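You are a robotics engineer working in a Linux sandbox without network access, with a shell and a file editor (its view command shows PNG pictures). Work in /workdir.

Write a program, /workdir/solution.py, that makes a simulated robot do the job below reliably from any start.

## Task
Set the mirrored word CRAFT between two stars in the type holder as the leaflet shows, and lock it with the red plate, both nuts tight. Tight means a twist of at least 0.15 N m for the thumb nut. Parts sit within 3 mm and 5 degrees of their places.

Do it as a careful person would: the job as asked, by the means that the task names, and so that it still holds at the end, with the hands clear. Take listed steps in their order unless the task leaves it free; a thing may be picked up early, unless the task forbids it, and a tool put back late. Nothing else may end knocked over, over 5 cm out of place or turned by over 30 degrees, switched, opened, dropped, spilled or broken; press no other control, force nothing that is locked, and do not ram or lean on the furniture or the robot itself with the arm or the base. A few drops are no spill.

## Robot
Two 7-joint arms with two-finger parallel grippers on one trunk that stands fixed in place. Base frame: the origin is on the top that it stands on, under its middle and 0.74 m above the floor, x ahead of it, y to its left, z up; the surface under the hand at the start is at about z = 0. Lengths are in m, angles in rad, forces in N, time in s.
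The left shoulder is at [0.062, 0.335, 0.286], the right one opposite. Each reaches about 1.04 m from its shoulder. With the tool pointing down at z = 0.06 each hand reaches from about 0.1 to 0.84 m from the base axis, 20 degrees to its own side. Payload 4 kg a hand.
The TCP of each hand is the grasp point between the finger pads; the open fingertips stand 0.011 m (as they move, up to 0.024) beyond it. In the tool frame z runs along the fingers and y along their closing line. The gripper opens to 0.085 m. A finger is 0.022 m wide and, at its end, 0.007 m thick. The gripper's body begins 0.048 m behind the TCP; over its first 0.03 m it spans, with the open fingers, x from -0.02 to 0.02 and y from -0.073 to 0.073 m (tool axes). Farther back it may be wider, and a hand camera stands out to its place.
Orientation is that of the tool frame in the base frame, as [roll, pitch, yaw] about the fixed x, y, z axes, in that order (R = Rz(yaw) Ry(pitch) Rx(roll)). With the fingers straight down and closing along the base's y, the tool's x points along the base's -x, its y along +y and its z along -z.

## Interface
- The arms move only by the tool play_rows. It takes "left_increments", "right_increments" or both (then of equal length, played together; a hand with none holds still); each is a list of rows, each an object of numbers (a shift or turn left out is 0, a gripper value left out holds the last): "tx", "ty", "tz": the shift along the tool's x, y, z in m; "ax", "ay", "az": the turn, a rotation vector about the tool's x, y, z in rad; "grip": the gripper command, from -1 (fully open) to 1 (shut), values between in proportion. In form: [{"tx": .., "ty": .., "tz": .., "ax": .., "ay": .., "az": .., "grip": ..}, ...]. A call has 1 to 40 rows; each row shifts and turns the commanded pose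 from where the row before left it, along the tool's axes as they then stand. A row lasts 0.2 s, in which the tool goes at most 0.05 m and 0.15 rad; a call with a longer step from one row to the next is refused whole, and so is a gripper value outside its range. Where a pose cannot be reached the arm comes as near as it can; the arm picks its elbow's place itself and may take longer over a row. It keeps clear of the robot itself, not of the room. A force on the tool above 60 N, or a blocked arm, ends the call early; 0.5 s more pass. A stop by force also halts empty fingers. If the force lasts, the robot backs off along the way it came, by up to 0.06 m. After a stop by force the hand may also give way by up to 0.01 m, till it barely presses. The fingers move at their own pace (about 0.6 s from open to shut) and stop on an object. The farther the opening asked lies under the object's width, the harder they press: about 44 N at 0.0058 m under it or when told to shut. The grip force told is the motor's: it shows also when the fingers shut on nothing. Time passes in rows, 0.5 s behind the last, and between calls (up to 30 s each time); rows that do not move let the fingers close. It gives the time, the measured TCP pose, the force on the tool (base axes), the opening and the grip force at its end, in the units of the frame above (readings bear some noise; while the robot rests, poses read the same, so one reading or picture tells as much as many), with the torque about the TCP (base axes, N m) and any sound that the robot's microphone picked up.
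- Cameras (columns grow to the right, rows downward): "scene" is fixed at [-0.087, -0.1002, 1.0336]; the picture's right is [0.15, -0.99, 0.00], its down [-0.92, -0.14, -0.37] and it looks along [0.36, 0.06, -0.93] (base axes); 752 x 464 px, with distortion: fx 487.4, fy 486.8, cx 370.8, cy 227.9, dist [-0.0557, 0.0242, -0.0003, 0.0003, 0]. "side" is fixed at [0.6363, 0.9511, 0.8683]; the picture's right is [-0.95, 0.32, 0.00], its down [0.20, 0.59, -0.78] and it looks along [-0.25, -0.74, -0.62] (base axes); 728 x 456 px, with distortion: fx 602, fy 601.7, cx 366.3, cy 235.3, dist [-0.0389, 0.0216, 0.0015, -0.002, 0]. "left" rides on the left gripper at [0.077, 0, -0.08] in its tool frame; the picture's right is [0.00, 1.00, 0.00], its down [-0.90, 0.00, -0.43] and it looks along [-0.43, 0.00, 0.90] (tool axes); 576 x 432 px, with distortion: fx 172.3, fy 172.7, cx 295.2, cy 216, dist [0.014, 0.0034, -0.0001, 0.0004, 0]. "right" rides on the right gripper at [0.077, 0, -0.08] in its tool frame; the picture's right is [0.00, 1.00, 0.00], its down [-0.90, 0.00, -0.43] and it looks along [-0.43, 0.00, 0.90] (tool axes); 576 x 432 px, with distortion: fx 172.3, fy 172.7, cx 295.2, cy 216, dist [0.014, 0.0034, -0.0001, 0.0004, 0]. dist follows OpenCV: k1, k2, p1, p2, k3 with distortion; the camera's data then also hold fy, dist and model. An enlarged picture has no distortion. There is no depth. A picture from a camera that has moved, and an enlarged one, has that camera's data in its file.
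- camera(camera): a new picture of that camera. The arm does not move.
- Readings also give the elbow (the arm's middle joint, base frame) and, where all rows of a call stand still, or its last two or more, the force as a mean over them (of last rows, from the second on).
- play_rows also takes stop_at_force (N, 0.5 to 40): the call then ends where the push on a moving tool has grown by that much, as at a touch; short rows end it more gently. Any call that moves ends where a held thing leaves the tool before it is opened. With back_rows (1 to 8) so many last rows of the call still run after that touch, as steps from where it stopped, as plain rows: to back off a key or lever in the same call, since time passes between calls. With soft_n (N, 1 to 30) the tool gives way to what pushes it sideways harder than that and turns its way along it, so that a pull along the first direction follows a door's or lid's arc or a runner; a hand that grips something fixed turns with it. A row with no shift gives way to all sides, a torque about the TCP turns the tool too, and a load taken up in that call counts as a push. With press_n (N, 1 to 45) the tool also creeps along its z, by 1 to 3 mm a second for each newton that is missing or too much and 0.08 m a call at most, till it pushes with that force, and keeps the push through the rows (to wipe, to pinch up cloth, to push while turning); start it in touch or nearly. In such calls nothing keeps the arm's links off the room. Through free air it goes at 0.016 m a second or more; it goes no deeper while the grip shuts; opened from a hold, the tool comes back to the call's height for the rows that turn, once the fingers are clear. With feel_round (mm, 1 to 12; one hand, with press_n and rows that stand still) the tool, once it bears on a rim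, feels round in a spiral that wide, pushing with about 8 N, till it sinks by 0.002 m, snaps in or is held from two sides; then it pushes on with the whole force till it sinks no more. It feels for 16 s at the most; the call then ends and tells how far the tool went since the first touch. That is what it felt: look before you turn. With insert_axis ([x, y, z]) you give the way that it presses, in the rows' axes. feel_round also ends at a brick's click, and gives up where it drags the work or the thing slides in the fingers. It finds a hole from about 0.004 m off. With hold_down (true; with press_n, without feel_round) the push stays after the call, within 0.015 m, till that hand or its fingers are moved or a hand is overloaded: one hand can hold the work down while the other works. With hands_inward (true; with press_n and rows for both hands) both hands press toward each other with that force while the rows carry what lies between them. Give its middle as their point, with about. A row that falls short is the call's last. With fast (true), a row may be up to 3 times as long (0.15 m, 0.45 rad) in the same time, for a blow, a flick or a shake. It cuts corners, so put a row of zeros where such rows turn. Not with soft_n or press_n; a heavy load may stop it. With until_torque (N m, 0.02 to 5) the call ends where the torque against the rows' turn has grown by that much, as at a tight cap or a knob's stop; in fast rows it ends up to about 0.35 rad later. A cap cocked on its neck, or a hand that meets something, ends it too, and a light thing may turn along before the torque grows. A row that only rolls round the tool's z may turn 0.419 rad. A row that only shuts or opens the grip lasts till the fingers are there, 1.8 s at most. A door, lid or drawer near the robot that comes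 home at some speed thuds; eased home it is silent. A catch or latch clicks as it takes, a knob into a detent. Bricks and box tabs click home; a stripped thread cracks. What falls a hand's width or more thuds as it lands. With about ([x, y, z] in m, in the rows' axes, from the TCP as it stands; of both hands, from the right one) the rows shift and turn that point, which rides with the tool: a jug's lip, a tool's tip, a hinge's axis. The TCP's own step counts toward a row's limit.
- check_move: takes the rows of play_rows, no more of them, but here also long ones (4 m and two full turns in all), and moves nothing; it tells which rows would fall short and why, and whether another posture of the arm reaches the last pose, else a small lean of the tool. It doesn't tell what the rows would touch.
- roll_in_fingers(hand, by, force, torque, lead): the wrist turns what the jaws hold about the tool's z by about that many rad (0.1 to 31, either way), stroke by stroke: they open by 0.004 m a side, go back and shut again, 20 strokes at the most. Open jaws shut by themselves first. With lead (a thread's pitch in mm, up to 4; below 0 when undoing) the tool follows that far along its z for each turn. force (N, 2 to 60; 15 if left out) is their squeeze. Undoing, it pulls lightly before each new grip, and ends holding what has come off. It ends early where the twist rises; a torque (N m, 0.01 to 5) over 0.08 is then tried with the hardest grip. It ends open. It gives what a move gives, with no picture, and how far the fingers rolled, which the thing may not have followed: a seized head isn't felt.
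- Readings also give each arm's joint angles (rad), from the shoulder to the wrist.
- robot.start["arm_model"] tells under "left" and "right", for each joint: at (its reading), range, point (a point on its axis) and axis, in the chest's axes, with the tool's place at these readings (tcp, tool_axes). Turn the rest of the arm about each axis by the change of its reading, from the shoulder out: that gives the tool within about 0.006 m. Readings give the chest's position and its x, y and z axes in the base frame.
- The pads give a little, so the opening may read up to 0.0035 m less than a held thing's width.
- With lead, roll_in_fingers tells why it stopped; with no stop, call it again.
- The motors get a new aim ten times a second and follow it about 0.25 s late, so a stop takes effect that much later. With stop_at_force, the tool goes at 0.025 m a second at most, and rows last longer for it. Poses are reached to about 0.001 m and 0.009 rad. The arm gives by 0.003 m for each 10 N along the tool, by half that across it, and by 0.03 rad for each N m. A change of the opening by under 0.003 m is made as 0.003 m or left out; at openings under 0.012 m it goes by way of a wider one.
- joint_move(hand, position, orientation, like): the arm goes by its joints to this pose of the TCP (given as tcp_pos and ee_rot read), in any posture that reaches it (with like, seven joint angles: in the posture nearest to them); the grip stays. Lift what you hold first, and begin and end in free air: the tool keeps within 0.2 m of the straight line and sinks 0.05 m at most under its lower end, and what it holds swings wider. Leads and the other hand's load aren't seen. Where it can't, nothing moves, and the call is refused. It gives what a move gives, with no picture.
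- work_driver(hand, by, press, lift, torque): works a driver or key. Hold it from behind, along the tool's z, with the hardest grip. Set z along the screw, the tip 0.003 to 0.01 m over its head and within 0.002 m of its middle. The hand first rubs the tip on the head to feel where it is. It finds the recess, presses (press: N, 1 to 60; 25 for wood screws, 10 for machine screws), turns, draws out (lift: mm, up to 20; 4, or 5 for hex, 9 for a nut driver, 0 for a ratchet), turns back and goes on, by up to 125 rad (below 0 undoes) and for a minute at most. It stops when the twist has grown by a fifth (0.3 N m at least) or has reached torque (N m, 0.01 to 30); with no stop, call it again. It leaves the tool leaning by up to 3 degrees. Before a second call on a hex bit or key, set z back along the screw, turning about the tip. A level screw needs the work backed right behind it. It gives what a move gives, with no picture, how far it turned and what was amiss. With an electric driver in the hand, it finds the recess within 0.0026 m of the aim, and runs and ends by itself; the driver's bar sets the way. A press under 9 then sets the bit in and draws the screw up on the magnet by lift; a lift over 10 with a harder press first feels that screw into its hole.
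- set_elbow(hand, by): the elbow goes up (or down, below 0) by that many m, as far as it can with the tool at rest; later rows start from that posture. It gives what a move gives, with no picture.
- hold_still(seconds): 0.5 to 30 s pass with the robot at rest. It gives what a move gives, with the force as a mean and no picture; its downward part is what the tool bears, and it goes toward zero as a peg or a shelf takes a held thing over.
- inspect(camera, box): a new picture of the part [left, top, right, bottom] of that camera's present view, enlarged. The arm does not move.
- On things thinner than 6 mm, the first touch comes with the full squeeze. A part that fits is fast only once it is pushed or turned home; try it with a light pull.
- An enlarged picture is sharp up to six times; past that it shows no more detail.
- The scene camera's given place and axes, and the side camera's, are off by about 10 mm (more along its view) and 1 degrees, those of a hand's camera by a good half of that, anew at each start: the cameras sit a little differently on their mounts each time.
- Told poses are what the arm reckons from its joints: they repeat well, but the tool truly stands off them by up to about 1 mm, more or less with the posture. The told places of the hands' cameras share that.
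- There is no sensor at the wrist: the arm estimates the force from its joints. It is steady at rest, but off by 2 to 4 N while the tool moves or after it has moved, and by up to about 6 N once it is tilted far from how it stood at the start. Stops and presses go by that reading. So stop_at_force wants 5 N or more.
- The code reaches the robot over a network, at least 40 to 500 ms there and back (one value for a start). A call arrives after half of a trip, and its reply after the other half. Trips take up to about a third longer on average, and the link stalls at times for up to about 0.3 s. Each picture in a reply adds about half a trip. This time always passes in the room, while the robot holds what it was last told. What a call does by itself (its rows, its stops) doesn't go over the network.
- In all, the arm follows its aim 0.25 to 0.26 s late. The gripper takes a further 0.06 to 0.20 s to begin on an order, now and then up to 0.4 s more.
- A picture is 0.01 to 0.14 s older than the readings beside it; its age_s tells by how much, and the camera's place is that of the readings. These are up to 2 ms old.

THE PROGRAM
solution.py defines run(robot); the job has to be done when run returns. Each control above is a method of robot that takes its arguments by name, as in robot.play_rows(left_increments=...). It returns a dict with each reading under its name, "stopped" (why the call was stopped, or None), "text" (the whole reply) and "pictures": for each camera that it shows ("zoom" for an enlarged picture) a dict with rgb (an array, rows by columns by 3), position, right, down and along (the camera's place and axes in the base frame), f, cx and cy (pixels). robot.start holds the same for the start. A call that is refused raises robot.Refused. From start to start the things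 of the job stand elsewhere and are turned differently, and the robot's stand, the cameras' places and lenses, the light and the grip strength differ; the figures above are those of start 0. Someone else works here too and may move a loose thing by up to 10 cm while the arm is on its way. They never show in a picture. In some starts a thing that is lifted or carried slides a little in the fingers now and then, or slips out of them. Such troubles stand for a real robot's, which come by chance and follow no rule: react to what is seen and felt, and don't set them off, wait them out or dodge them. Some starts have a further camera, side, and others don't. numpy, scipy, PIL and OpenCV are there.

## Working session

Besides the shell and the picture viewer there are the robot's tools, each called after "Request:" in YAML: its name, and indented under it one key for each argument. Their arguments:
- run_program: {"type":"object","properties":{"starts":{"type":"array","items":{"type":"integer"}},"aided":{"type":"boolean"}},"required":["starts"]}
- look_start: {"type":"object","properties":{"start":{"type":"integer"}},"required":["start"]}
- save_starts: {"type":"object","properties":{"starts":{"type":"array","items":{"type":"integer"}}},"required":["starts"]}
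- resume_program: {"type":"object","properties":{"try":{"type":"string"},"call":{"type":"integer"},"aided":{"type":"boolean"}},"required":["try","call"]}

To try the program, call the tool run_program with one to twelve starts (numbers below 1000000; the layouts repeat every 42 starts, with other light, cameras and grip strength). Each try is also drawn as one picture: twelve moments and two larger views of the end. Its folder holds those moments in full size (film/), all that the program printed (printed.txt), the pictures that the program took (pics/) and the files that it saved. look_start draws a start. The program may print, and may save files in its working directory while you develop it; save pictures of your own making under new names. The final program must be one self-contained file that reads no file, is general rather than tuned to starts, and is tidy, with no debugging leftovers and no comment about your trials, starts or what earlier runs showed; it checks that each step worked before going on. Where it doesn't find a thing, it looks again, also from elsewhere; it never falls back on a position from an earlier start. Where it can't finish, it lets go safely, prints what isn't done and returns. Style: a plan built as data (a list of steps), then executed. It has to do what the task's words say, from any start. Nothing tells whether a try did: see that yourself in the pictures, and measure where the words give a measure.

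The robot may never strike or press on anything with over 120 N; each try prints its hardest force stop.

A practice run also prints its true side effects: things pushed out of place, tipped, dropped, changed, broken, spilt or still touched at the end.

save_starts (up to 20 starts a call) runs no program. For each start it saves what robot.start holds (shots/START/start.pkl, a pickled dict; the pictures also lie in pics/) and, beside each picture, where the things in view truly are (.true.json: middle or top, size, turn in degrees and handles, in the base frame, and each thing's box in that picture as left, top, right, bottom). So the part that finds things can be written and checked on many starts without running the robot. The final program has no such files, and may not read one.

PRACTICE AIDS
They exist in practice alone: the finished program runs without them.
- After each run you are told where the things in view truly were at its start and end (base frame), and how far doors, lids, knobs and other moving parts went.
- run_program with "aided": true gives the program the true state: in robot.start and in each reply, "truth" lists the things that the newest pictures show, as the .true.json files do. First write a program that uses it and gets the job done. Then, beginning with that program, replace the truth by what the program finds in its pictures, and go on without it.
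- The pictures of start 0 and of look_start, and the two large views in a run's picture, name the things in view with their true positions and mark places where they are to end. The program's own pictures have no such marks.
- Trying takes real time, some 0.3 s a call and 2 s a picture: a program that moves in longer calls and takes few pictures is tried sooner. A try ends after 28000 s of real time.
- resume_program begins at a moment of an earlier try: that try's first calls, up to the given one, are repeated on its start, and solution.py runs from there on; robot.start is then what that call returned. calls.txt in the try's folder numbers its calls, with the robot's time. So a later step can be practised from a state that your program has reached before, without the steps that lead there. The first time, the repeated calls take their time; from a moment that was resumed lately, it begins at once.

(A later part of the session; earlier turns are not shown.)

```bash
cd /workdir; cat dev/p0_models.py; cat dev/p1_vision.py | head -330
```

```text
"""Set the mirrored word CRAFT between two stars in the type holder and lock it with plate and nuts.

The job is the list of steps in PLAN at the end of this file.  Things are found by matching their
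look in the pictures, and are then measured by fitting their edges in enlarged hand-camera pictures.
Poses are 4 x 4 matrices in the base frame; lengths are in m, except in the models, which are in mm.
"""
from collections import Counter
from copy import copy
from dataclasses import dataclass, field, replace
from itertools import chain, islice, product
from operator import itemgetter
from typing import Callable

import cv2
import numpy as np
from scipy.spatial.transform import Rotation

MM = 0.001
WORD = "*CRAFT*"
first = itemgetter(0)


# ---------------------------------------------------------------- poses

def shift(x=0.0, y=0.0, z=0.0):
    pose = np.eye(4)
    pose[:3, 3] = x, y, z
    return pose


def turn(x=0.0, y=0.0, z=0.0):
    pose = np.eye(4)
    pose[:3, :3] = Rotation.from_rotvec([x, y, z]).as_matrix()
    return pose


def nudge(step):
    """The pose given by three shifts and a rotation vector."""
    return shift(*step[:3]) @ turn(*step[3:6])


def step_between(a, b):
    """The shifts and the rotation vector, in a's axes, that lead from a to b."""
    change = inverse(a) @ b
    return np.r_[change[:3, 3], Rotation.from_matrix(change[:3, :3]).as_rotvec()]


def inverse(pose):
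    return np.linalg.inv(pose)


def carry(pose, points):
    return np.asarray(points) @ pose[:3, :3].T + pose[:3, 3]


def heading(pose):
    """The turn of a pose about the vertical, read from its y axis, which a tilt leaves level."""
    return np.arctan2(-pose[0, 1], pose[1, 1])


def raised(pose, by):
    return shift(z=by) @ pose


def upright(pose, z):
    """The pose laid flat at height z."""
    return shift(pose[0, 3], pose[1, 3], z) @ turn(z=heading(pose))


def tilt(pose):
    return np.arccos(np.clip(pose[2, 2], -1, 1))


def apart(a, b):
    """The level distance between two poses."""
    return np.hypot(*(a[:2, 3] - b[:2, 3]))


def near(a, b, length, angle):
    step = step_between(a, b)
    return np.linalg.norm(step[:3]) < length and np.linalg.norm(step[3:]) < angle


def wrap(angle):
    return (angle + np.pi) % (2 * np.pi) - np.pi


CUBE_TURNS = np.array([turn(*vector) for vector in Rotation.create_group("O").as_rotvec()])


# ---------------------------------------------------------------- what the things are like (mm)

TABLE, BROWN, GOLD, RED = (186, 176, 154), (90, 64, 22), (215, 180, 85), (145, 35, 27)
STEEL, SHADE, WOOD, BLACK = (168, 165, 158), (135, 133, 128), (128, 92, 68), (36, 36, 38)
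LIGHTNESS, REDNESS, YELLOWNESS = np.array([(0.33, 0.34, 0.33), (2, -2, 0), (1, 1, -2)])     # of log R, G and B
PLAIN = (LIGHTNESS, REDNESS, YELLOWNESS)
GREYISH = (0.05 * LIGHTNESS, 0.1 * REDNESS, YELLOWNESS)     # steel is as light as its glare, but never yellow
GILT = (0.5 * LIGHTNESS, 0.2 * REDNESS, LIGHTNESS + 0.7 * YELLOWNESS)      # gold stands out from brown and table
BRASSY = (-1, 10, -10, 0.5)             # weights of log R, G and B and an offset: above 0 for that colour
REDDISH = (6, -6, 0, -3.7)
DARK = (-8, 0, 3, 22.5)
ALWAYS, FACING, AVERTED = 0, 1, -1      # when an edge shows, by how the face under it is turned to the camera

GLYPHS = {      # outlines as they stand mirrored on the blocks, holes after the outer line
    "*": [[(r * np.sin(k * np.pi / 5), r * np.cos(k * np.pi / 5)) for k, r in enumerate((6.63, 2.99) * 5)]],
    "C": [[(-1.23, 8.98), (-4.1, 7.97), (-6.16, 6.1), (-3.82, 3.5), (-2.29, 4.91), (-0.82, 5.4), (0.67, 5.24),
           (2.03, 4.44), (3.18, 2.95), (3.8, 1.03), (3.8, -1.03), (3.18, -2.95), (2.03, -4.44), (0.67, -5.24),
           (-0.82, -5.4), (-2.29, -4.91), (-3.82, -3.5), (-6.16, -6.1), (-4.1, -7.97), (-1.23, -8.98),
           (1.78, -8.66), (4.39, -7.14), (6.33, -4.65), (7.33, -1.6), (7.33, 1.6), (6.33, 4.65), (4.39, 7.14),
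           (1.78, 8.66)]],
    "R": [[(7.93, 9.11), (-0.92, 9.0), (-2.31, 8.83), (-3.62, 8.41), (-4.82, 7.72), (-5.86, 6.76), (-6.58, 5.62),
           (-7.0, 4.29), (-7.03, 2.86), (-6.64, 1.49), (-5.92, 0.33), (-4.85, -0.72), (-3.05, -1.69),
           (-7.87, -9.11), (-3.71, -9.11), (0.95, -1.97), (4.41, -1.97), (4.41, -9.11), (7.93, -9.11)],
          [(-3.5, 3.82), (-3.17, 4.45), (-2.55, 4.99), (-1.48, 5.45), (4.41, 5.45), (4.41, 1.55), (-1.47, 1.55),
           (-2.66, 2.07), (-3.21, 2.64), (-3.47, 3.14)]],
    "A": [[(-2.06, 9.08), (-9.39, -9.08), (-5.6, -9.08), (-4.1, -5.35), (4.1, -5.35), (5.6, -9.08), (9.39, -9.08),
           (2.06, 9.08)], [(0, 4.87), (2.7, -1.85), (-2.7, -1.85)]],
    "F": [[(-7.05, 9.03), (-7.05, 5.5), (3.34, 5.5), (3.34, 1.36), (-3.88, 1.36), (-3.88, -2.15), (3.34, -2.15),
           (3.34, -9.03), (6.85, -9.03), (6.85, 9.03)]],
    "T": [[(-7.6, 9.05), (-7.6, 5.5), (-1.78, 5.5), (-1.78, -9.05), (1.78, -9.05), (1.78, 5.5), (7.6, 5.5),
           (7.6, 9.05)]],
    "K": [[(-8.75, 9.08), (2.19, 0), (-8.75, -9.08), (-3.28, -9.08), (4.74, -2.4), (4.74, -9.08), (8.23, -9.08),
           (8.23, 9.08), (4.74, 9.08), (4.74, 2.4), (-3.28, 9.08)]],
    "L": [[(6.06, 9.05), (2.57, 9.05), (2.57, -5.49), (-6.1, -5.49), (-6.1, -9.05), (6.06, -9.05)]],
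}
BLOCK_WIDTH = {"*": 16, "C": 19, "R": 20, "A": 22, "F": 17, "T": 18, "K": 21, "L": 15}
BLOCK_BODY, BLOCK_FOOT, FOOT_TOP, BODY_TOP, GLYPH_TOP = 22, 30, 8, 26.7, 28
RELIEF = GLYPH_TOP - BODY_TOP
ROUNDING = 1.05         # the radius of a block's edges
HOLDER_WIDTH, HOLDER_TOP, SLOT_LENGTH, SLOT_WIDTH, SLOT_FLOOR = 56, 20, 132, 31.4, 12
SLOT_ROOM = 130         # the length that the slot has below its mouth
STUD_X, STUD_TOP, THREAD_TOP, PITCH = 102, 38, 32, 1.0
PLATE_WIDTH, PLATE_THICK, WINDOW_WIDTH, REST_TOP, PLATE_TOP = 44, 6, 23.5, 12, 26
NUT_WIDTH, NUT_HOLE, NUT_TOP = 24, 6.6, 12
LEAFLET_SLOPE = np.radians(60)


def rectangle(length, width, x=0, y=0):
    return np.array([(-1, -1), (1, -1), (1, 1), (-1, 1)]) * (length / 2, width / 2) + (x, y)


def circle(diameter, x=0, y=0, corners=20):
    angles = np.arange(corners) * 2 * np.pi / corners
    return np.c_[np.cos(angles), np.sin(angles)] * diameter / 2 + (x, y)


def stroke(start, end, width):
    start, end = np.array(start, float), np.array(end, float)
    side = (end - start)[::-1] * (-1, 1) * width / 2 / np.linalg.norm(end - start)
    return np.array([start - side, end - side, end + side, start + side])


def rim(corners, z, contrast=(0, 0, 0), shows=ALWAYS, piece=3.0, hole=False, radius=0.0, doubt=0.0):
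    """Cut an outline into pieces, a row each: middle, half span, outward normal, contrast, shows, radius, doubt.

    The contrast is the colour of the material less that of what lies beside it, or zero if that varies.
    A rounded edge is given by its axis and its radius.  The doubt is how far above or below z the edge
    may seem to lie, depending on how the face under it is lit.
    """
    corners = np.array(corners, float)
    following = np.roll(corners, -1, 0)
    clockwise = np.sum(corners[:, 0] * following[:, 1] - corners[:, 1] * following[:, 0]) < 0
    outward = -1 if clockwise != hole else 1
    contrast = np.array(contrast) / max(np.linalg.norm(contrast), 1)
    rows = []
    for a, b in zip(corners, following):
        length = np.linalg.norm(b - a)
        count = max(1, round(length / piece))
        normal = outward * np.array([b[1] - a[1], a[0] - b[0], 0]) / length
        for k in range(count):
            middle, span = a + (b - a) * (k + 0.5) / count, (b - a) * 0.35 / count
            rows.append([*np.r_[middle, z, span, 0] * MM, *normal, *contrast, shows, radius * MM, doubt * MM])
    return np.array(rows)


def moved(edges, pose):
    """Pieces of edge, given in the frame in which their thing has this pose."""
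    return np.c_[carry(pose, edges[:, :3]), edges[:, 3:6] @ pose[:3, :3].T, edges[:, 6:9] @ pose[:3, :3].T, edges[:, 9:]]


@dataclass
class Solid:
    """A box with rounded edges: the pose of its middle, the half sizes of its core, the radius round that."""
    pose: np.ndarray
    half: np.ndarray
    radius: float = 0.0

    def at(self, pose):
        return Solid(pose @ self.pose, self.half, self.radius)

    def corners(self):
        return carry(self.pose, np.array(list(product((-1, 1), repeat=3))) * (self.half + self.radius))

    def surface(self, spacing):
        """Points that cover the faces of the box."""
        grid = np.array(list(product(*(np.linspace(-1, 1, int(2 * half / spacing) + 2) for half in self.half))))
        return carry(self.pose, grid[np.abs(grid).max(1) == 1] * self.half)

    def distance(self, points):
        beyond = np.abs((points - self.pose[:3, 3]) @ self.pose[:3, :3]) - self.half
        return np.linalg.norm(np.maximum(beyond, 0), axis=-1) + np.minimum(beyond.max(-1), 0) - self.radius


def cuboid(xs, ys, zs, radius=0):
    """The solid that spans these ranges (mm)."""
    low, high = np.array([xs, ys, zs], float).T * MM
    return Solid(shift(*(low + high) / 2), np.abs(high - low) / 2 - radius * MM, radius * MM)


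def frame_parts(outer, inner, height):
    """The four bars (mm) round a window."""
    (length, width), (x, y) = np.divide(outer, 2), np.divide(inner, 2)
    return [bar for side in (-1, 1) for bar in (cuboid((-length, length), (side * y, side * width), (0, height)),
                                                cuboid((side * x, side * length), (-width, width), (0, height)))]


@dataclass(eq=False)
class Model:
    """A kind of thing, in a frame at the middle of its underside."""
    name: str
    window: tuple           # middle x, height, length and width of the plane patch in which its look is given
    paint: list             # layers of (outlines, colour) on the table's colour
    solids: list = field(default_factory=list)
    edges: np.ndarray = None
    repeat: float = 2 * np.pi       # the turn after which it looks the same again
    slope: float = 0.0
    mix: tuple = PLAIN              # the tones by which it is told
    tint: tuple = None              # the colour that it has from every side
    parts: list = None              # the boxes that make up its shape, where the solids are too rough for that

    def shape(self):
        return self.parts or self.solids

    def middle(self):
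        return self.solids[0].pose

    def radius(self):
        return np.linalg.norm(self.solids[0].half)

    def turned_over(self, pose):
        return pose @ self.middle() @ turn(x=np.pi) @ inverse(self.middle())


def block_model(glyph):
    width = BLOCK_WIDTH[glyph]
    dark = np.subtract(BROWN, TABLE)
    edges = [rim(line, GLYPH_TOP - doubt, np.subtract(GOLD, BROWN), shows, hole=k > 0, doubt=doubt)
             for k, line in enumerate(GLYPHS[glyph]) for shows, doubt in ((AVERTED, 0), (FACING, RELIEF / 2))]
    edges += [rim(rectangle(width - 2 * ROUNDING, depth - 2 * ROUNDING), z, dark, shows, 5, radius=ROUNDING)
              for depth, z, shows in ((BLOCK_BODY, BODY_TOP - ROUNDING, AVERTED), (BLOCK_FOOT, ROUNDING, FACING))]
    across = (-width / 2, width / 2)
    return Model(glyph, (0, GLYPH_TOP, width - 2, BLOCK_BODY - 2),
                 [([rectangle(width + 1, BLOCK_FOOT)], BROWN), (GLYPHS[glyph], GOLD)],
                 [cuboid(across, (-BLOCK_BODY / 2, BLOCK_BODY / 2), (0, GLYPH_TOP)),
                  cuboid(across, (-BLOCK_FOOT / 2, BLOCK_FOOT / 2), (0, FOOT_TOP))],
                 np.vstack(edges), mix=GILT, tint=BRASSY)


BLOCKS = {glyph: block_model(glyph) for glyph in GLYPHS}
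SPOT = Model(
    "small thing", (0, 18, 48, 48), [([circle(29)], BROWN), ([circle(14)], (140, 108, 48))],
    [cuboid((-15, 15), (-15, 15), (0, 30))], repeat=0)
HOLDER = Model(
    "holder", (60, HOLDER_TOP, 384, 84),
    [([rectangle(248, 68), rectangle(126, 30, 184)], (160, 153, 136)), ([rectangle(236, 56)], STEEL),
     ([rectangle(36, 6, 135)], STEEL), ([rectangle(SLOT_LENGTH, SLOT_WIDTH)], SHADE),
     ([rectangle(SLOT_LENGTH - 4, SLOT_WIDTH - 4)], STEEL), ([rectangle(92, 20, 193)], WOOD)],
    [cuboid((-118, 118), (-28, 28), (0, HOLDER_TOP)), cuboid((118, 241), (-11, 11), (0, 22)),
     *(cuboid((x - 3, x + 3), (-3, 3), (0, STUD_TOP)) for x in (-STUD_X, STUD_X))],
    np.vstack([rim(rectangle(235.6, 55.9), HOLDER_TOP, piece=8),
               rim(rectangle(SLOT_LENGTH, SLOT_WIDTH), HOLDER_TOP, (1, 1, 1), FACING, 8, hole=True)]),
    mix=GREYISH,
    parts=[cuboid((-118, 118), (-28, 28), (0, SLOT_FLOOR)), cuboid((118, 241), (-10, 10), (0, 20)),
           *frame_parts((236, 56), (SLOT_LENGTH, SLOT_WIDTH), HOLDER_TOP)])
PLATE_LINES = [rectangle(232, PLATE_WIDTH), rectangle(SLOT_LENGTH, WINDOW_WIDTH)]
PLATE = Model(
    "plate", (0, PLATE_THICK, 260, 72), [(PLATE_LINES, RED)],
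    [cuboid((-116, 116), (-PLATE_WIDTH / 2, PLATE_WIDTH / 2), (0, PLATE_THICK))],
    np.vstack([rim(line, z, (1, -2, -1), shows, 8, hole=k > 0) for k, line in enumerate(PLATE_LINES)
               for z, shows in ((PLATE_THICK, AVERTED), (0, FACING))]),
    repeat=np.pi, tint=REDDISH, parts=frame_parts((232, PLATE_WIDTH), (SLOT_LENGTH, WINDOW_WIDTH), PLATE_THICK))
REST = Model(
    "plate rest", (0, REST_TOP, 184, 64), [],
    [cuboid((-92, 92), (-10, 10), (0, REST_TOP)), *(cuboid((x - 7, x + 7), (-32, 32), (0, REST_TOP)) for x in (-85, 85))])
NUT = Model(
    "nut", (0, 6, 44, 44), [([circle(27)], BLACK)], [cuboid((-12, 12), (-12, 12), (0, NUT_TOP))],
    np.vstack([rim(circle(NUT_WIDTH), NUT_TOP, (-1, -1, -1), AVERTED, 4),
               rim(circle(NUT_WIDTH), 0, (-1, -1, -1), FACING, 4),
               rim(circle(NUT_HOLE, corners=10), NUT_TOP, (1, 1, 1), hole=True)]),
    repeat=0, tint=DARK,
    parts=[cuboid((-11.6, 11.6), (-4.8, 4.8), (0, NUT_TOP)).at(turn(z=k * np.pi / 4)) for k in range(4)])
SMALL = (SPOT, NUT, *BLOCKS.values())
LEAFLET = Model(
    "leaflet", (0, 132, 412, 292),
    [([rectangle(430, 310)], (215, 210, 198)),
     ([stroke((-196, 134), (8, 134), 17), stroke((70, -22), (198, -22), 13), stroke((-38, 113), (64, 113), 10),
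       stroke((-194, 46), (-113, 31), 21)], (140, 137, 128)),
     ([stroke((-49, 38), (50, 20), 23), stroke((75, 39), (157, 25), 16), stroke((165, 24), (197, 20), 8),
       stroke((-106, -106), (-75, -111), 8)], (172, 166, 150)),
     ([stroke((-195, -90), (-115, -104), 22)], (170, 135, 118)),
     ([stroke((77, 54), (156, 41), 14), stroke((-26, 38), (27, 32), 9)], (150, 70, 65)),
     ([stroke((-60, -74), (20, -88), 20), stroke((73, -88), (155, -88), 19)], (95, 52, 44)),
     ([stroke((-105, 29), (-74, 25), 8), stroke((-26, 49), (28, 41), 13), stroke((29, -91), (60, -94), 8),
       stroke((163, -88), (197, -88), 8)], (80, 62, 44)),
     ([rectangle(9, 20, x, y) for x, y in ((-194, 105), (-58, 104), (76, 105), (-194, -26))], (85, 83, 78)),
     ([circle(24, -83, -27)], (52, 52, 50))],
    [Solid(shift(z=0.132) @ turn(x=LEAFLET_SLOPE), np.array([0.21, 0.153, 0.004])),
     cuboid((-210, 210), (-76, 117), (0, 10)), cuboid((-210, 210), (20, 90), (0, 160))], slope=LEAFLET_SLOPE)
WALL = cuboid((-2000, 2000), (170, 1000), (0, 2000))        # as near as it may be behind the leaflet
< truncated lines 310-378 >
...an(blue / (red + 1))

    def tinted(self, model, explained=()):
        """How surely each pixel has the model's colour, from -1 to 1, but at most 0 on the explained solids."""
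        votes = np.clip(cv2.GaussianBlur(tones(self.rgb, model.tint[:3]), (0, 0), 0.7) + model.tint[3], -1, 1)
        votes[(self.rgb.max(2) > 245) & (model.tint is BRASSY)] = 0      # glare bleaches the gold
        return np.minimum(votes * self.clear, self.without(explained).clear)

    def smoothed(self, model, size, point):
        """The picture's tones with no detail finer than the given size at that point."""
        pixels = size * self.focus[0] / np.linalg.norm(point - self.pose[:3, 3])
        return cv2.GaussianBlur(tones(self.rgb, model.mix), (0, 0), max(0.4 * pixels, 0.3))


def tones(rgb, mix):
    """Mixtures of the colours on a log scale, so that exposure and colour cast only add a constant."""
    return np.log(np.asarray(rgb, np.float32) + 15) @ np.float32(mix).T


def pattern(model, cell):
    """The model's look in tones, on a grid of the given cell size."""
    middle, _, length, width = model.window
    size = np.round(np.array([length, width]) * MM / cell).astype(int)
    canvas = np.full((size[1] * 4, size[0] * 4, 3), TABLE, np.uint8)
    for outlines, colour in model.paint:
        lines = [(np.array(line) - (middle, 0)) * 4 * MM / cell + size * 2 - 0.5 for line in outlines]
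        cv2.fillPoly(canvas, [np.round(line * 16).astype(np.int32) for line in lines], colour, cv2.LINE_AA, 4)
    look = cv2.resize(cv2.GaussianBlur(tones(canvas, model.mix), (0, 0), 1.5), tuple(size), interpolation=cv2.INTER_AREA)
    return look - look.mean((0, 1))


def likeness(view, image, model, look, pose, reach, cell):
    """How like the model the picture is (at most 1) when it is shifted from the pose by up to reach.

    Gives a grid of scores and the grid of the places that they are for.
    """
    middle = pose @ shift(model.window[0] * MM, 0, model.window[1] * MM)
    plane = middle @ turn(x=model.slope)
    counts = look.shape[1::-1] + 2 * np.ceil(np.ones(2) * reach / cell).astype(int)
    along, across = ((np.arange(n) - (n - 1) / 2) * cell for n in counts)
    grid = plane[:3, 3] + along[None, :, None] * plane[:3, 0] + across[:, None, None] * plane[:3, 1]
    patch, seen = view.read(image, view.pixels(grid))
    seen = seen.astype(np.float32)
    patch = (patch - patch.mean((0, 1))) * seen[..., None]
    rows, columns = look.shape[:2]

    def window_sums(values):
        table = cv2.integral(values, sdepth=cv2.CV_64F)
        return table[rows:, columns:] - table[rows:, :-columns] - table[:-rows, columns:] + table[:-rows, :-columns]

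    def weighed_by(weights):
        return cv2.matchTemplate(seen, np.ascontiguousarray(weights), cv2.TM_CCORR)

    count = np.maximum(window_sums(seen), 1)
    patch_sum, look_sum = window_sums(patch), np.dstack([weighed_by(look[..., k]) for k in range(3)])
    common = cv2.matchTemplate(patch, look, cv2.TM_CCORR) - (patch_sum * look_sum).sum(-1) / count
    patch_spread = window_sums((patch * patch).sum(-1)) - (patch_sum * patch_sum).sum(-1) / count
    look_spread = weighed_by((look * look).sum(-1)) - (look_sum * look_sum).sum(-1) / count
    scores = 2 * common / (patch_spread + np.maximum(look_spread, 0.7 * (look * look).sum()))
    scores *= np.minimum(count / (0.8 * rows * columns), 1)
    places = (grid[:len(scores), :scores.shape[1]] + grid[rows - 1:, columns - 1:]) / 2
    if model.slope:
        rays = places - view.pose[:3, 3]
        places = places + rays * (middle[2, 3] - places[..., 2:]) / np.minimum(rays[..., 2:], -0.001)
    return scores, places - middle[:3, 3] + pose[:3, 3]


def best_match(view, model, poses, reach, cell):
    """The score and the pose that suit the picture best when the model is shifted from any of the poses."""
    image, look = view.smoothed(model, cell, poses[len(poses) // 2][:3, 3]), pattern(model, cell)
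    best = (-1.0, poses[0])
    for pose in poses:
        scores, places = likeness(view, image, model, look, pose, reach, cell)
        top = np.unravel_index(scores.argmax(), scores.shape)
        if scores[top] > best[0]:
            best = (scores[top], shift(*places[top] - pose[:3, 3]) @ pose)
    return best


def turned(pose, span, step):
    """The pose turned about its z in steps, over the given span in all."""
    count = max(1, round(span / step))
    return [pose @ turn(z=(k - count // 2) * step) for k in range(count)]


def search(view, model, guess, reach, cell, span=None):
    """Match in a coarse and a fine pass; span limits the turns that are tried round that of the guess."""
    step = min(np.radians(10), 6 * cell / (model.window[2] * MM))
    _, pose = best_match(view, model, turned(guess, span or model.repeat, step), reach, cell)
    return best_match(view, model, turned(pose, 1.75 * step if model.repeat else 0, step / 4), 3 * cell, cell / 2)


def spots(view, model, middle, reach, least):
    """The poses of all the places that look like a small round model, the best first."""
    cell = 0.003
    image = view.smoothed(model, cell, middle[:3, 3])
    scores, places = likeness(view, image, model, pattern(model, cell), middle, reach, cell)
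    peaks = (scores >= cv2.dilate(scores, np.ones((13, 13), np.uint8))) & (scores > least)
    return [shift(*place) for place in places[peaks][np.argsort(-scores[peaks])]]


@dataclass
class Marks:
    """Where pieces of a model's edges were seen in a view."""
    view: View
    sought: np.ndarray      # the pieces that should have shown
    found: np.ndarray       # those that did
    pixels: np.ndarray
    normals: np.ndarray     # in the picture, scaled from pixels to m, and shorter where the edge is in doubt

    def misses(self, pose, camera=None):
        return ((self.view.pixels(carry(pose, self.found[:, :3]), camera) - self.pixels) * self.normals).sum(1)


def find_edges(view, edges, pose, span):
    """Seek each visible piece of edge within span of where the pose puts it."""
    middles, halves, outward = np.hsplit(moved(edges, pose)[:, :9], 3)
    facing = ((view.pose[:3, 3] - middles) * outward).sum(1)
    starts, ends = view.pixels(middles - halves), view.pixels(middles + halves)
    centres, lines = (starts + ends) / 2, ends - starts
    normals = lines[:, ::-1] * (-1, 1) / np.maximum(np.linalg.norm(lines, axis=1, keepdims=True), 1e-6)
    normals *= np.sign(((view.pixels(middles + outward * MM) - centres) * normals).sum(1, keepdims=True))
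    scale = view.focus[0] / np.maximum(view.depth(middles), 0.01)
    offsets = np.linspace(-1, 1, 41)
    extent = np.maximum(span * scale, 3.0)
    outlines = centres + normals * (edges[:, 13] * scale)[:, None]
    grid = (outlines[:, None, None] + lines[:, None, None] * np.linspace(-0.5, 0.5, 15)[None, None, :, None]
            + (normals * extent[:, None])[:, None, None] * offsets[None, :, None, None])
    colours, seen = view.read(cv2.GaussianBlur(view.rgb, (0, 0), 0.9), grid.reshape(len(edges), -1, 2))
    sought = seen.all(1) & (facing * edges[:, 12] >= 0)
    profiles = colours.reshape(len(edges), len(offsets), -1, 3).mean(2)
    fall = -np.gradient(profiles, axis=1) / (extent[:, None, None] * (offsets[1] - offsets[0]))
    any_contrast = np.hypot(fall.mean(2), 2 * (fall[..., 0] - fall[..., 2]))
    strength = np.where(edges[:, 9:12].any(1)[:, None], (fall * edges[:, None, 9:12]).sum(2), any_contrast)
    peaks = (strength[:, 1:-1] >= strength[:, :-2]) & (strength[:, 1:-1] > strength[:, 2:])
    merit = np.where(peaks, strength[:, 1:-1] * (1 - 0.5 * offsets[1:-1] ** 2), 0)
    rows, top = np.arange(len(edges)), merit.argmax(1) + 1
    before, peak, after = (strength[rows, top + k] for k in (-1, 0, 1))
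    offset = offsets[top] + (offsets[1] - offsets[0]) * (after - before) / np.maximum(4 * peak - 2 * before - 2 * after, 1e-6)
    good = sought & (merit.max(1) > max(0.8, 0.12 * np.median(merit.max(1))))
    pixels = centres + normals * (offset * extent)[:, None]
    scale *= np.hypot(1, edges[:, 14] * facing / np.linalg.norm(view.pose[:3, 3] - middles, axis=1) / 0.0001)
    return Marks(view, edges[sought], edges[good], pixels[good], (normals / scale[:, None])[good])


def least_misses(misses, spread, tolerance, change):
    """Robust least squares: improve the change, of about the given spread, that is to make the misses vanish."""
    slopes = np.array([(misses(change + probe * 0.01) - misses(change - probe * 0.01)) * 50
                       for probe in np.diag(spread)]).T
    scaled = change / np.maximum(spread, 1e-9)
    for _ in range(8):
        errors = misses(scaled * spread)
        weighted = slopes.T / (tolerance ** 2 + errors ** 2)
        scaled -= np.linalg.solve(weighted @ slopes + np.eye(len(spread)), weighted @ errors + scaled)
    return scaled * spread


def agreement(marks, misses):
    """The share of the edges that lie within a pixel, or 0.3 mm, of where they should: the lesser of x and y."""
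    close = [m.found[np.abs(miss) < np.maximum(np.linalg.norm(m.normals, axis=1), 0.0003)]
             for m, miss in zip(marks, misses)]
    agreeing, sought = ((np.vstack(pieces)[:, 6:8] ** 2).sum(0) for pieces in (close, [m.sought for m in marks]))
    return min(agreeing / np.maximum(sought, 5))


def fit(views, edges, pose, spread, span=0.002):
    """Refine a pose by its edges.  Gives the pose, the share of the edges that agree, and the marks."""
    prior, change = pose, np.zeros(6)
    for span in (span, span / 2, 0.0006):
        marks = [find_edges(view, edges, pose, span) for view in views]
        change = least_misses(lambda step: np.concatenate([m.misses(prior @ nudge(step)) for m in marks]),
                              np.array(spread), span / 4, change)
        pose = prior @ nudge(change)
    return pose, agreement(marks, [m.misses(pose) for m in marks]), marks


def patches(view, model, explained):
    """The places of the patches that have the model's colour and about its size."""
    _, _, stats, centres = cv2.connectedComponentsWithStats(np.uint8(view.tinted(model, explained) > 0.7))
    points = view.ground(centres[1:], 0.015)
    areas = stats[1:, cv2.CC_STAT_AREA] * (view.depth(points) / view.focus[0] / model.radius()) ** 2
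    return [shift(*point[:2]) for point in points[(areas > 0.12) & (areas < 8)]]


def crossings(poses, solid, eyes, rays):
    """How far along each ray it enters and leaves the solid, for each pose; the other way round where it misses."""
    poses = np.float32(poses @ solid.pose)
    axes = poses[:, :3, :3].transpose(0, 2, 1)
    slopes = 1 / (axes @ rays + 1e-12)
    middles, spans = axes @ (poses[:, :3, 3:] - eyes) * slopes, np.float32(solid.half)[:, None] * np.abs(slopes)
    return (middles - spans).max(1), (middles + spans).min(1)


def sightlines(view, model, place, explained):
    """Eyes, rays and votes, a column each, for pixels on and round what has the model's colour near the place."""
    votes = view.tinted(model, explained)
    scale = view.focus[0] / view.depth(place[:3, 3])
    offsets = np.dstack(np.indices(votes.shape)[::-1]) - view.pixels(raised(place, 0.015)[:3, 3])
    core = np.uint8((votes > 0.7) & (np.linalg.norm(offsets, axis=2) < (1.5 * model.radius() + 0.02) * scale))
    core = cv2.morphologyEx(core, cv2.MORPH_OPEN, np.ones((int(0.002 * scale) + 1,) * 2, np.uint8))
    chosen = np.argwhere((cv2.distanceTransform(1 - core, cv2.DIST_L2, 3) < 0.008 * scale) & (votes != 0))
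    chosen = np.random.default_rng(0).permutation(chosen)[:500]
    return np.float32(np.c_[np.tile(view.pose[:3, 3], (len(chosen), 1)), view.rays(chosen[:, ::-1]), votes[tuple(chosen.T)]]).T


def meeting_point(lines, guess):
    """The point nearest to lines, each given by a point and a direction; the guess settles what they leave open."""
    across = [np.eye(3) - np.outer(line[3:], line[3:]) / (line[3:] @ line[3:]) for line in lines]
    return np.linalg.solve(sum(across) + 0.1 * np.eye(3), sum(a @ line[:3] for a, line in zip(across, lines)) + 0.1 * guess)


def fit_silhouette(views, model, place, explained, solids):
    """The pose, however tilted, in which the model best covers its colour in the views, and how well (at most 1).

    The solids are what is known to be round it: they hide it, and it cannot reach into them.
    """
    bundles = [sightlines(view, model, place, explained) for view in views]
    eyes, rays, (votes,) = np.vsplit(np.hstack(bundles), (3, 6))
    if (votes > 0.7).sum() < 100:
        return place, 0.0
    ends = np.full(len(votes), 9, np.float32)
    for solid in solids:
        (enter,), (leave,) = crossings(np.eye(4)[None], solid, eyes, rays)
        ends = np.where(enter < leave, np.minimum(ends, enter), ends)
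    shape = [solid.at(inverse(model.middle())) for solid in model.shape()]
    corners = np.vstack([solid.corners() for solid in shape])

    def merit(poses, blur):
        chords = np.max([np.minimum(leave, ends) - enter
                         for enter, leave in (crossings(poses, solid, eyes, rays) for solid in shape)], axis=0)
        points = corners @ poses[:, :3, :3].transpose(0, 2, 1) + poses[:, None, :3, 3]
        sunk = np.max([-solid.distance(points) - 0.001 for solid in solids], axis=0).clip(0).mean(1)
        return np.clip(0.5 + chords / np.float32(blur), 0, 1) @ votes / votes.clip(0).sum() - 100 * sunk

    def anneal(poses, rounds, size):
        """The poses, each improved by random steps of about that size, the best first."""
        merits = merit(poses, 2 * size + 0.002)
        for _ in range(rounds):
            steps = random.normal(size=(len(poses), 6)) * random.uniform(0, 1.5 * size, (len(poses), 1))
            changes = np.tile(np.eye(4), (len(poses), 1, 1))
            changes[:, :3, 3], changes[:, :3, :3] = steps[:, :3], Rotation.from_rotvec(steps[:, 3:] / levers).as_matrix()
            tried = merit(poses @ changes, 2 * size + 0.002)
            poses, merits = np.where((tried > merits)[:, None, None], poses @ changes, poses), np.maximum(tried, merits)
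        return poses[np.argsort(-merits)]

    random, half = np.random.default_rng(0), model.solids[0].half
    levers = np.sqrt(half @ half - half ** 2) / 1.5
    middle = meeting_point([bundle[:6, bundle[6] > 0.7].mean(1) for bundle in bundles if bundle[6].max(initial=0) > 0.7],
                           raised(place, 0.015)[:3, 3])
    poses = np.array([pose @ side for pose in turned(shift(*middle), np.pi / 2, np.pi / 12) for side in CUBE_TURNS])
    poses = anneal(anneal(poses, 16, 0.004)[:48], 40, 0.002)
    for _ in range(2):      # a box looks much alike however it is turned over, so each way is tried
        poses = anneal(np.vstack([poses[:8], poses[0] @ CUBE_TURNS]), 60, 0.0012)
    pose = anneal(poses[:6], 80, 0.0004)[0]
    score = merit(pose[None], 0.003)[0]
    if not model.repeat:
        pose = pose @ turn(z=np.arctan2(pose[2, 1], pose[2, 0]))
    return pose @ inverse(model.middle()), score
```

```bash
cd /workdir; sed -n 305,309p dev/p0_models.py; sed -n 1,72p dev/p1_vision.py; cat dev/p2_arm.py
```

```text
     ([rectangle(9, 20, x, y) for x, y in ((-194, 105), (-58, 104), (76, 105), (-194, -26))], (85, 83, 78)),
     ([circle(24, -83, -27)], (52, 52, 50))],
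    [Solid(shift(z=0.132) @ turn(x=LEAFLET_SLOPE), np.array([0.21, 0.153, 0.004])),
     cuboid((-210, 210), (-76, 117), (0, 10)), cuboid((-210, 210), (20, 90), (0, 160))], slope=LEAFLET_SLOPE)
WALL = cuboid((-2000, 2000), (170, 1000), (0, 2000))        # as near as it may be behind the leaflet


# ---------------------------------------------------------------- seeing

class View:
    """A picture with the pose of its camera."""

    def __init__(self, picture, correction=np.eye(4)):
        told = shift(*picture["position"])
        axes = np.array([picture["right"], picture["down"], picture["along"]]).T
        told[:3, :3] = Rotation.from_matrix(axes).as_matrix()
        self.told, self.pose = told, told @ correction
        self.focus = np.array([picture["f"], picture.get("fy", picture["f"])])
        self.centre = np.array([picture["cx"], picture["cy"]])
        self.lens = picture.get("dist", np.zeros(5))
        self.rgb = np.array(picture["rgb"], np.float32)
        green, blue = self.rgb[..., 1], self.rgb[..., 2]
        blue[(green > 245) & (green - blue > 48)] = 120     # gold that glare has bleached gets its colour back
        self.clear = np.ones(self.rgb.shape[:2], np.uint8)

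    def without(self, solids):
        """The same view with what these solids hide left out of account."""
        view = copy(self)
        view.clear = self.clear.copy()
        for corners in (solid.corners() for solid in solids):
            if self.depth(corners).min() > 0.004:
                cv2.fillConvexPoly(view.clear, cv2.convexHull(self.pixels(corners).astype(np.int32)), 0)
        return view

    def within(self, inside):
        """The same view, but only where it shows places on the table that pass the test."""
        view = copy(self)
        view.clear = self.clear * inside(self.ground(np.dstack(np.indices(self.clear.shape)[::-1]), 0))
        return view

    def rays(self, pixels):
        flat = (pixels - self.centre) / self.focus
        rays = np.concatenate([flat, np.ones_like(flat[..., :1])], -1) @ self.pose[:3, :3].T
        return rays / np.linalg.norm(rays, axis=-1, keepdims=True)

    def ground(self, pixels, height):
        """The points at that height which the pixels show."""
        rays = self.rays(pixels)
        return self.pose[:3, 3] + rays * (self.pose[2, 3] - height) / np.maximum(-rays[..., 2:], 0.001)

    def depth(self, points):
        return (points - self.pose[:3, 3]) @ self.pose[:3, 2]

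    def pixels(self, points, pose=None):
        pose = self.pose if pose is None else pose
        local = (points - pose[:3, 3]) @ pose[:3, :3]
        flat = local[..., :2] / np.maximum(local[..., 2:], 0.001)
        square = np.minimum((flat * flat).sum(-1, keepdims=True), 5.0)
        return flat * (1 + square * (self.lens[0] + square * self.lens[1])) * self.focus + self.centre

    def read(self, image, pixels):
        """The image's values at a grid of pixels, and which of them are in plain view."""
        pixels = np.clip(pixels, -9, 9999).astype(np.float32)
        values = cv2.remap(image, pixels, None, cv2.INTER_LINEAR, borderMode=cv2.BORDER_REPLICATE)
        return values, cv2.remap(self.clear, pixels, None, cv2.INTER_NEAREST) > 0

    def shows(self, points):
        """Which of the points are in plain view."""
        return self.read(self.rgb, self.pixels(np.atleast_2d(points))[None])[1][0]

    def paleness(self, points):
        """How far from brown the picture is at these points."""
        red, _, blue = self.read(self.rgb, self.pixels(points)[None])[0][0].T
        return np.mean(blue / (red + 1))

    def tinted(self, model, explained=()):
        """How surely each pixel has the model's colour, from -1 to 1, but at most 0 on the explained solids."""


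# ---------------------------------------------------------------- moving

DOWN = turn(x=np.pi)
UPPER_ARM, FOREARM, WRIST_TO_TCP = 0.4208, 0.3143, 0.3095
FULL_OPENING = 0.085
CAMERA = shift(0.077, 0, -0.0814) @ turn(y=np.radians(-25.5)) @ turn(z=np.pi / 2)      # in the tool frame
POLE = [*(cuboid((-46, 46), (-19, 19), (0, 80)).at(turn(z=k * np.pi / 4)) for k in range(4)),
        cuboid((-125, 76), (-28, 28), (80, 110)), cuboid((-50, 14), (-22, 22), (80, 760))]
TRUNK = [*POLE, cuboid((-130, 70), (-130, 130), (700, 900))]
TABLE_TOP = cuboid((-2000, 2000), (-2000, 2000), (-100, 0))


class Setback(Exception):
    """Something did not go as planned; the step may be tried afresh."""


def tool_pose(x, y, z, yaw, lean=0.0):
    """The fingers pointing down, the camera's side heading along yaw and raised by lean."""
    return shift(x, y, z) @ turn(z=yaw) @ turn(y=-lean) @ DOWN


def fingertip(opening):
    """How far the fingertips stand beyond the TCP."""
    return np.sqrt(0.0573 ** 2 - (opening / 2 - 0.0054) ** 2) - 0.0331


def rod(start, end, radius):
    along = end - start
    pose = shift(*(start + end) / 2)
    pose[:3, :3] = Rotation.align_vectors([along], [(0, 0, 1)])[0].as_matrix()
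    return Solid(pose, np.array([0, 0, np.linalg.norm(along) / 2]), radius)


def gripper_solids(opening):
    """The parts of the gripper that its own camera sees, in the tool frame."""
    inner, tip = opening / 2 / MM, fingertip(opening) / MM
    solids = [cuboid((-22, 22), (-40, 40), (-85, -55))]
    for side in (-1, 1):
        solids += [cuboid((-12, 12), (side * inner, side * (inner + 16)), (tip - 42, tip + 1)),
                   cuboid((-21, 21), (side * min(inner, 10 + inner / 2), side * (inner + 36)), (-85, tip - 37))]
    return solids


def hand_balls(opening):
    """Balls (x, y, z, radius) that cover fingers, gripper, camera and wrist, in the tool frame."""
    inner, tip = opening / 2 / MM, fingertip(opening) / MM
    balls = [(0, 0, -80, 44), (0, 0, -120, 44), (77, 0, -85, 27), (-45, 0, -95, 24), (55, 0, -135, 40),
             (0, 0, -170, 46), (0, 0, -215, 46), (0, 0, -260, 46), (0, 0, -310, 56)]
    for side in (-1, 1):
        balls += [(x, side * (inner + 4), tip - 4, 4.5) for x in (-7, 0, 7)]
        balls += [(0, side * (inner + 7), tip - 22, 12), (0, side * (inner + 12), tip - 52, 22)]
    return np.array(balls) * MM


def load_balls(solid):
    """Balls that cover a solid, in rows along its length."""
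    radius = solid.half.min()
    ranges = [np.linspace(radius - half, half - radius, int(np.ceil(half / 0.012))) for half in solid.half]
    centres = carry(solid.pose, list(product(*ranges)))
    return np.c_[centres, np.full(len(centres), radius)]


class Arm:
    """One arm with its gripper and camera.

    Ways are planned in postures: the wrist's distance and bearing from the shoulder, the height of
    the TCP, the tool's turn from that bearing, its lean, and the slope of its closing line.
    """

    def __init__(self, cell, side):
        self.cell, self.side = cell, side
        self.outward = 1 if side == "left" else -1
        self.shoulder = np.array([0.06, 0.33 * self.outward, 0.286])
        self.column = rod(self.shoulder * (1, 1, 0), self.shoulder, 0.05)
        self.correction = np.eye(4)     # from the told pose of the camera to its true one
        self.calibrated = False
        self.aim = self.pose            # the commanded pose, which the tool follows in coarse steps
        self.load = None                # the thing in the fingers
        self.hold = None                # its pose in the tool frame
        self.mishaps = []               # poses that it failed to get to

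    def reading(self, name):
        return self.cell.readings[f"{self.side}_{name}"]

    @property
    def pose(self):
        pose = shift(*self.reading("tcp_pos"))
        pose[:3, :3] = Rotation.from_euler("xyz", self.reading("ee_rot")).as_matrix()
        return pose

    @property
    def opening(self):
        return self.reading("grip_width")

    def solids(self, posture=None):
        """The arm as it stands, or would stand in a posture."""
        pose, elbow = self.pose, np.array(self.reading("elbow"))
        if posture is not None:
            (pose,), (elbow,), _ = self.chain(posture[None])
        wrist, palm, eye = carry(pose, [(0, 0, -WRIST_TO_TCP), (0, 0, -0.05), (0.065, 0, -0.1)])
        return [self.column, rod(self.shoulder, elbow, 0.06), rod(elbow, wrist, 0.055), rod(wrist, palm, 0.05),
                rod(palm, eye, 0.045), cuboid((-22, 22), (-75, 75), (-80, 24)).at(pose)]

    # -- reckoning

    def posture(self, pose):
        out = carry(pose, (0, 0, -WRIST_TO_TCP))[:2] - self.shoulder[:2]
        bearing = np.arctan2(out[1], out[0])
        return np.array([np.hypot(*out), bearing, pose[2, 3], wrap(heading(pose @ DOWN) - bearing),
                         np.arctan2(pose[2, 0], -pose[2, 2]), -np.arcsin(pose[2, 1])])

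    def chain(self, postures):
        """Tool poses, elbows and wrists for rows of postures, with the elbow up."""
        radius, bearing, height, spin, lean, slope = postures.T
        poses = np.tile(np.eye(4), (len(postures), 1, 1))
        poses[:, :3, :3] = Rotation.from_euler("ZXY", np.c_[bearing + spin, slope, -lean]).as_matrix() @ DOWN[:3, :3]
        out, up = np.c_[np.cos(bearing), np.sin(bearing), 0 * bearing], np.array([0, 0, 1])
        rise = height - WRIST_TO_TCP * poses[:, 2, 2] - self.shoulder[2]
        wrists = self.shoulder + out * radius[:, None] + up * rise[:, None]
        poses[:, :3, 3] = wrists + WRIST_TO_TCP * poses[:, :3, 2]
        span = np.hypot(radius, rise)
        bend = (UPPER_ARM ** 2 + span ** 2 - FOREARM ** 2) / (2 * UPPER_ARM * span)
        pitch = (np.arctan2(rise, radius) + np.arccos(np.clip(bend, -1, 1)))[:, None]
        return poses, self.shoulder + UPPER_ARM * (out * np.cos(pitch) + up * np.sin(pitch)), wrists

    def pose_at(self, posture):
        return self.chain(np.array([posture]))[0][0]

    def slack(self, postures, solids, balls):
        """For each posture: what is left of the arm's limits, and its distance from each solid."""
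        poses, elbows, wrists = self.chain(postures)
        span = np.linalg.norm(wrists - self.shoulder, axis=1)
        forearm = np.einsum("nij,ni->nj", poses[:, :3, :3], wrists - elbows) / FOREARM     # in the tool frame
        roll = wrap(np.arctan2(forearm[:, 1], -forearm[:, 0] + 1e-9) - np.pi + postures[:, 3]) - postures[:, 3]
        elbow_out = ((elbows - self.shoulder) * (wrists - self.shoulder))[:, :2].sum(1) / postures[:, 0]
        limits = np.c_[span - 0.255, 0.727 - span, forearm[:, 2] + 0.37, (0.98 - forearm[:, 2]) * 0.5,
                       (2.75 - np.abs(roll)) * 0.1, (2.6 - np.abs(postures[:, 1])) * 0.1, elbow_out - 0.06]
        hand = np.einsum("nij,bj->nbi", poses[:, :3, :3], balls[:, :3]) + poses[:, None, :3, 3]
        links = [elbows + share * (end - elbows) for end in (wrists, self.shoulder) for share in (0.15, 0.4, 0.65)]
        centres, radii = np.hstack([hand, np.stack(links, 1)]), np.r_[balls[:, 3], [0.05] * len(links)]
        return limits, np.array([(solid.distance(centres) - radii).min(1) for solid in solids]).T

    def balls(self, opening, load=None, hold=None):
        carried = [load_balls(load.model.solids[0].at(hold))] if load else []
        return np.vstack([hand_balls(opening), *carried])

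    def strain(self, poses, obstacles, balls):
        """How awkward the worst of these poses is for the arm; infinite if one is out of the question."""
        solids, berths = zip(*obstacles)
        limits, gaps = self.slack(np.array([self.posture(pose) for pose in poses]), solids, balls)
        room = (gaps / berths).min()
        failures = sum(any(near(mishap, pose, 0.03, 0.2) for pose in poses) for mishap in self.mishaps)
        if limits.min() < 0 or room < 0.25 or failures > 1:
            return np.inf
        return 2 * max(0, 1 - room) + np.maximum(0, 1 - limits.min(0) / 0.06).sum() + 3 * failures

    def failure(self, goal, what):
        """The setback to raise when a goal is not got to; such poses are shunned from then on."""
        self.mishaps.append(goal)
        return Setback(f"the {self.side} arm {what}")

    def ways(self, goal):
        """Free ways to the goal, the shortest first, each as finely spaced postures."""
        start, end = self.posture(self.pose), self.posture(goal)
        roll = self.reading("joint angles")[6] * self.outward
        start[3] = wrap(start[3] + roll) - roll
        solids, berths = zip(*self.cell.obstacles(self), (TABLE_TOP, 0.02))
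        balls = self.balls(self.opening, self.load, self.hold)
        wanted = np.r_[np.zeros(7), berths]
        allowed = np.minimum(wanted, np.hstack(self.slack(np.array([start, end]), solids, balls)).min(0)) - 0.001
        low, high = np.minimum(start, end), np.maximum(start, end)
        low, high = low - (0.15, 0.4, 0, 0.8, 0.1, 0), high + (0.15, 0.4, 0.3, 0.8, 0.1, 0)
        random = np.random.default_rng(0)
        routes = [np.array([start, *random.uniform(low, high, (stops, 6)), end]) for stops in [0] + [1, 2] * 400]
        lengths = [np.linalg.norm(np.diff(route, axis=0) * (1, 0.5, 2, 0.12, 0.3, 0.3), axis=1) for route in routes]
        for route, legs in sorted(zip(routes, lengths), key=lambda pair: pair[1].sum()):
            way = np.vstack([np.linspace(a, b, int(leg / 0.012) + 2) for a, b, leg in zip(route, route[1:], legs)])
            if (np.hstack(self.slack(way, solids, balls)) >= allowed).all():
                yield way

    # -- moving

    def rows(self, poses):
        """The rows that lead through the poses."""
        steps = (step_between(a, b) for a, b in zip([self.aim, *poses], poses))
        return [dict(zip(("tx", "ty", "tz", "ax", "ay", "az"), map(float, step))) for step in steps]

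    def call(self, control, aim=None, **arguments):
        """Use a control of the robot that is to end at the aim, and notice if the load has gone."""
        try:
            reply = getattr(self.cell.robot, control)(**arguments)
        except self.cell.robot.Refused as refusal:
            raise Setback(f"the robot refused {control}: {refusal}") from refusal
        self.cell.readings.update(reply)
        miss = np.ones(6) if aim is None or reply["stopped"] else step_between(aim, self.pose)
        self.aim = aim @ nudge(0.3 * miss) if (np.abs(miss) < (0.004,) * 3 + (0.03,) * 3).all() else self.pose
        if self.load:
            self.load.pose = self.pose @ self.hold
            if self.opening < 0.003 or "left the tool" in (reply["stopped"] or ""):
                lost, self.load = self.load, None
                self.cell.lose(lost)
                raise Setback(f"the {lost.model.name} slipped out of the fingers")
        return reply

    def elbows(self):
        """Where the elbow is, which swings sideways as the tool turns, and where it would be at its highest."""
        return np.array([self.reading("elbow"), self.chain(self.posture(self.pose)[None])[1][0]])

    def elbow_room(self):
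        """What room each of the two elbows has before the wall and the leaflet."""
        solids = self.cell.walls() + solids_of(self.cell.all(LEAFLET))
        return np.min([solid.distance(self.elbows()) for solid in solids] + [np.ones(2)], axis=0) - 0.07

    def lift_elbow(self):
        self.call("set_elbow", self.aim, hand=self.side, by=0.3)

    def play(self, poses, **options):
        """Go through poses that are a row apart, as many a call as the elbow has room for.  Tells of a stop."""
        while poses:
            room, room_above = self.elbow_room()
            if room < min(0.07, room_above - 0.025):
                self.lift_elbow()
            steps = np.array([step_between(a, b) for a, b in zip([self.aim, *poses], poses[:40])])
            swings = np.cumsum(np.linalg.norm(steps.reshape(-1, 2, 3), axis=2) @ (0.7, 0.15))
            count = max(np.searchsorted(swings, max(self.elbow_room()[0], 0.04)), 1)
            rows = {f"{self.side}_increments": self.rows(poses[:count])}
            if self.call("play_rows", poses[count - 1], **rows, **options)["stopped"]:
                return True
            poses = poses[count:]
        return False

    def paced(self, way, goal):
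        """Poses along a way, a row apart."""
        poses = self.chain(way)[0]
        shifts = np.linalg.norm(np.diff(poses[:, :3, 3], axis=0), axis=1)
        turns = np.linalg.norm(np.diff(np.c_[way[:, 1] + way[:, 3], way[:, 4:]], axis=0), axis=1)
        effort = np.r_[0, np.cumsum(np.maximum(shifts / (0.022 if self.load else 0.045), turns / 0.125) + 1e-6)]
        marks = np.linspace(0, effort[-1], int(effort[-1]) + 2)[1:-1]
        postures = np.array([np.interp(marks, effort, column) for column in way.T]).T
        return [*(self.chain(postures)[0] if len(marks) else []), goal]

    def travel(self, goal):
        """Go to the goal through free air."""
        if np.linalg.norm(np.subtract(*self.elbows())) > 0.07 + 0.15 * abs(self.posture(self.pose)[3]):
            self.lift_elbow()
        for way in islice(self.ways(goal), 4):
            poses = self.paced(way, goal)
            sample = poses[::-max(2, len(poses) // 39 + 1)][::-1]
            reply = self.cell.robot.check_move(**{f"{self.side}_increments": self.rows(sample)})
            if "fall short" not in reply["text"]:
                if self.play(poses) or not near(self.pose, goal, 0.01, 0.06):
                    raise self.failure(goal, "did not get where it was sent")
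                return
        raise self.failure(goal, "finds no free way")

    def straight(self, goal, pace=0.015, **options):
        """Go to the goal in a straight line, pace m a row; tells whether it was stopped."""
        start, step = self.aim, step_between(self.aim, goal)
        count = int(max(np.linalg.norm(step[:3]) / pace, np.linalg.norm(step[3:]) / 0.1)) + 1
        stopped = self.play([start @ nudge(step * (k + 1) / count) for k in range(count)], **options)
        if not stopped and not near(self.pose, goal, 0.005, 0.06):
            raise self.failure(goal, "falls short")
        return stopped

    def untwist(self):
        """If the shoulder is turned over, where its first joint soon runs out, bring it to its usual side."""
        if self.reading("joint angles")[1] < 0:
            posture = np.r_[0.4, self.posture(self.pose)[1:3], 0, 0, 0]
            goal = self.pose_at(posture)
            self.call("joint_move", goal, hand=self.side, position=goal[:3, 3].tolist(),
                      orientation=Rotation.from_matrix(goal[:3, :3]).as_euler("xyz").tolist(),
                      like=[-self.outward * float(posture[1]), 0.3, 0, 1.55, 0, 1.3, 0])

    def settle(self, goal, tolerance):
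        """Close in on the goal till it is met within the tolerances for the six parts of a step."""
        for _ in range(4):
            if (np.abs(step_between(self.pose, goal)) < tolerance).all():
                return
            self.straight(goal)

    def grip(self, opening):
        command = float(np.clip(1 - 2 * opening / FULL_OPENING, -1, 1))
        self.call("play_rows", self.aim, **{f"{self.side}_increments": [{"grip": command}]})

    # -- looking

    def look(self, points=None, past_load=True):
        """A view from the hand, enlarged on the points if any are given; None if they are out of its sight."""
        if points is None:
            picture = self.cell.robot.camera(camera=self.side)["pictures"][self.side]
        else:
            lens = View(self.cell.robot.start["pictures"][self.side])
            size = np.array(lens.rgb.shape[1::-1])
            pixels = lens.pixels(points, self.pose @ CAMERA @ self.correction)
            low, high = np.clip(pixels.min(0), 0, size), np.clip(pixels.max(0), 0, size)
            if (high - low).min() < 2:
                return None
            box = np.ceil(size * max(1 / 6, *(high - low) / size))
            corner = np.clip(np.round((low + high - box) / 2), 0, size - box)
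            picture = self.cell.robot.inspect(camera=self.side, box=[int(n) for n in (*corner, *corner + box)])
            picture = picture["pictures"]["zoom"]
        view = View(picture, self.correction).without(self.load.solids() if self.load and past_load else [])
        return view.without(replace(solid, radius=0.001 if self.calibrated else 0.003).at(view.told @ inverse(CAMERA))
                            for solid in gripper_solids(self.opening))
```

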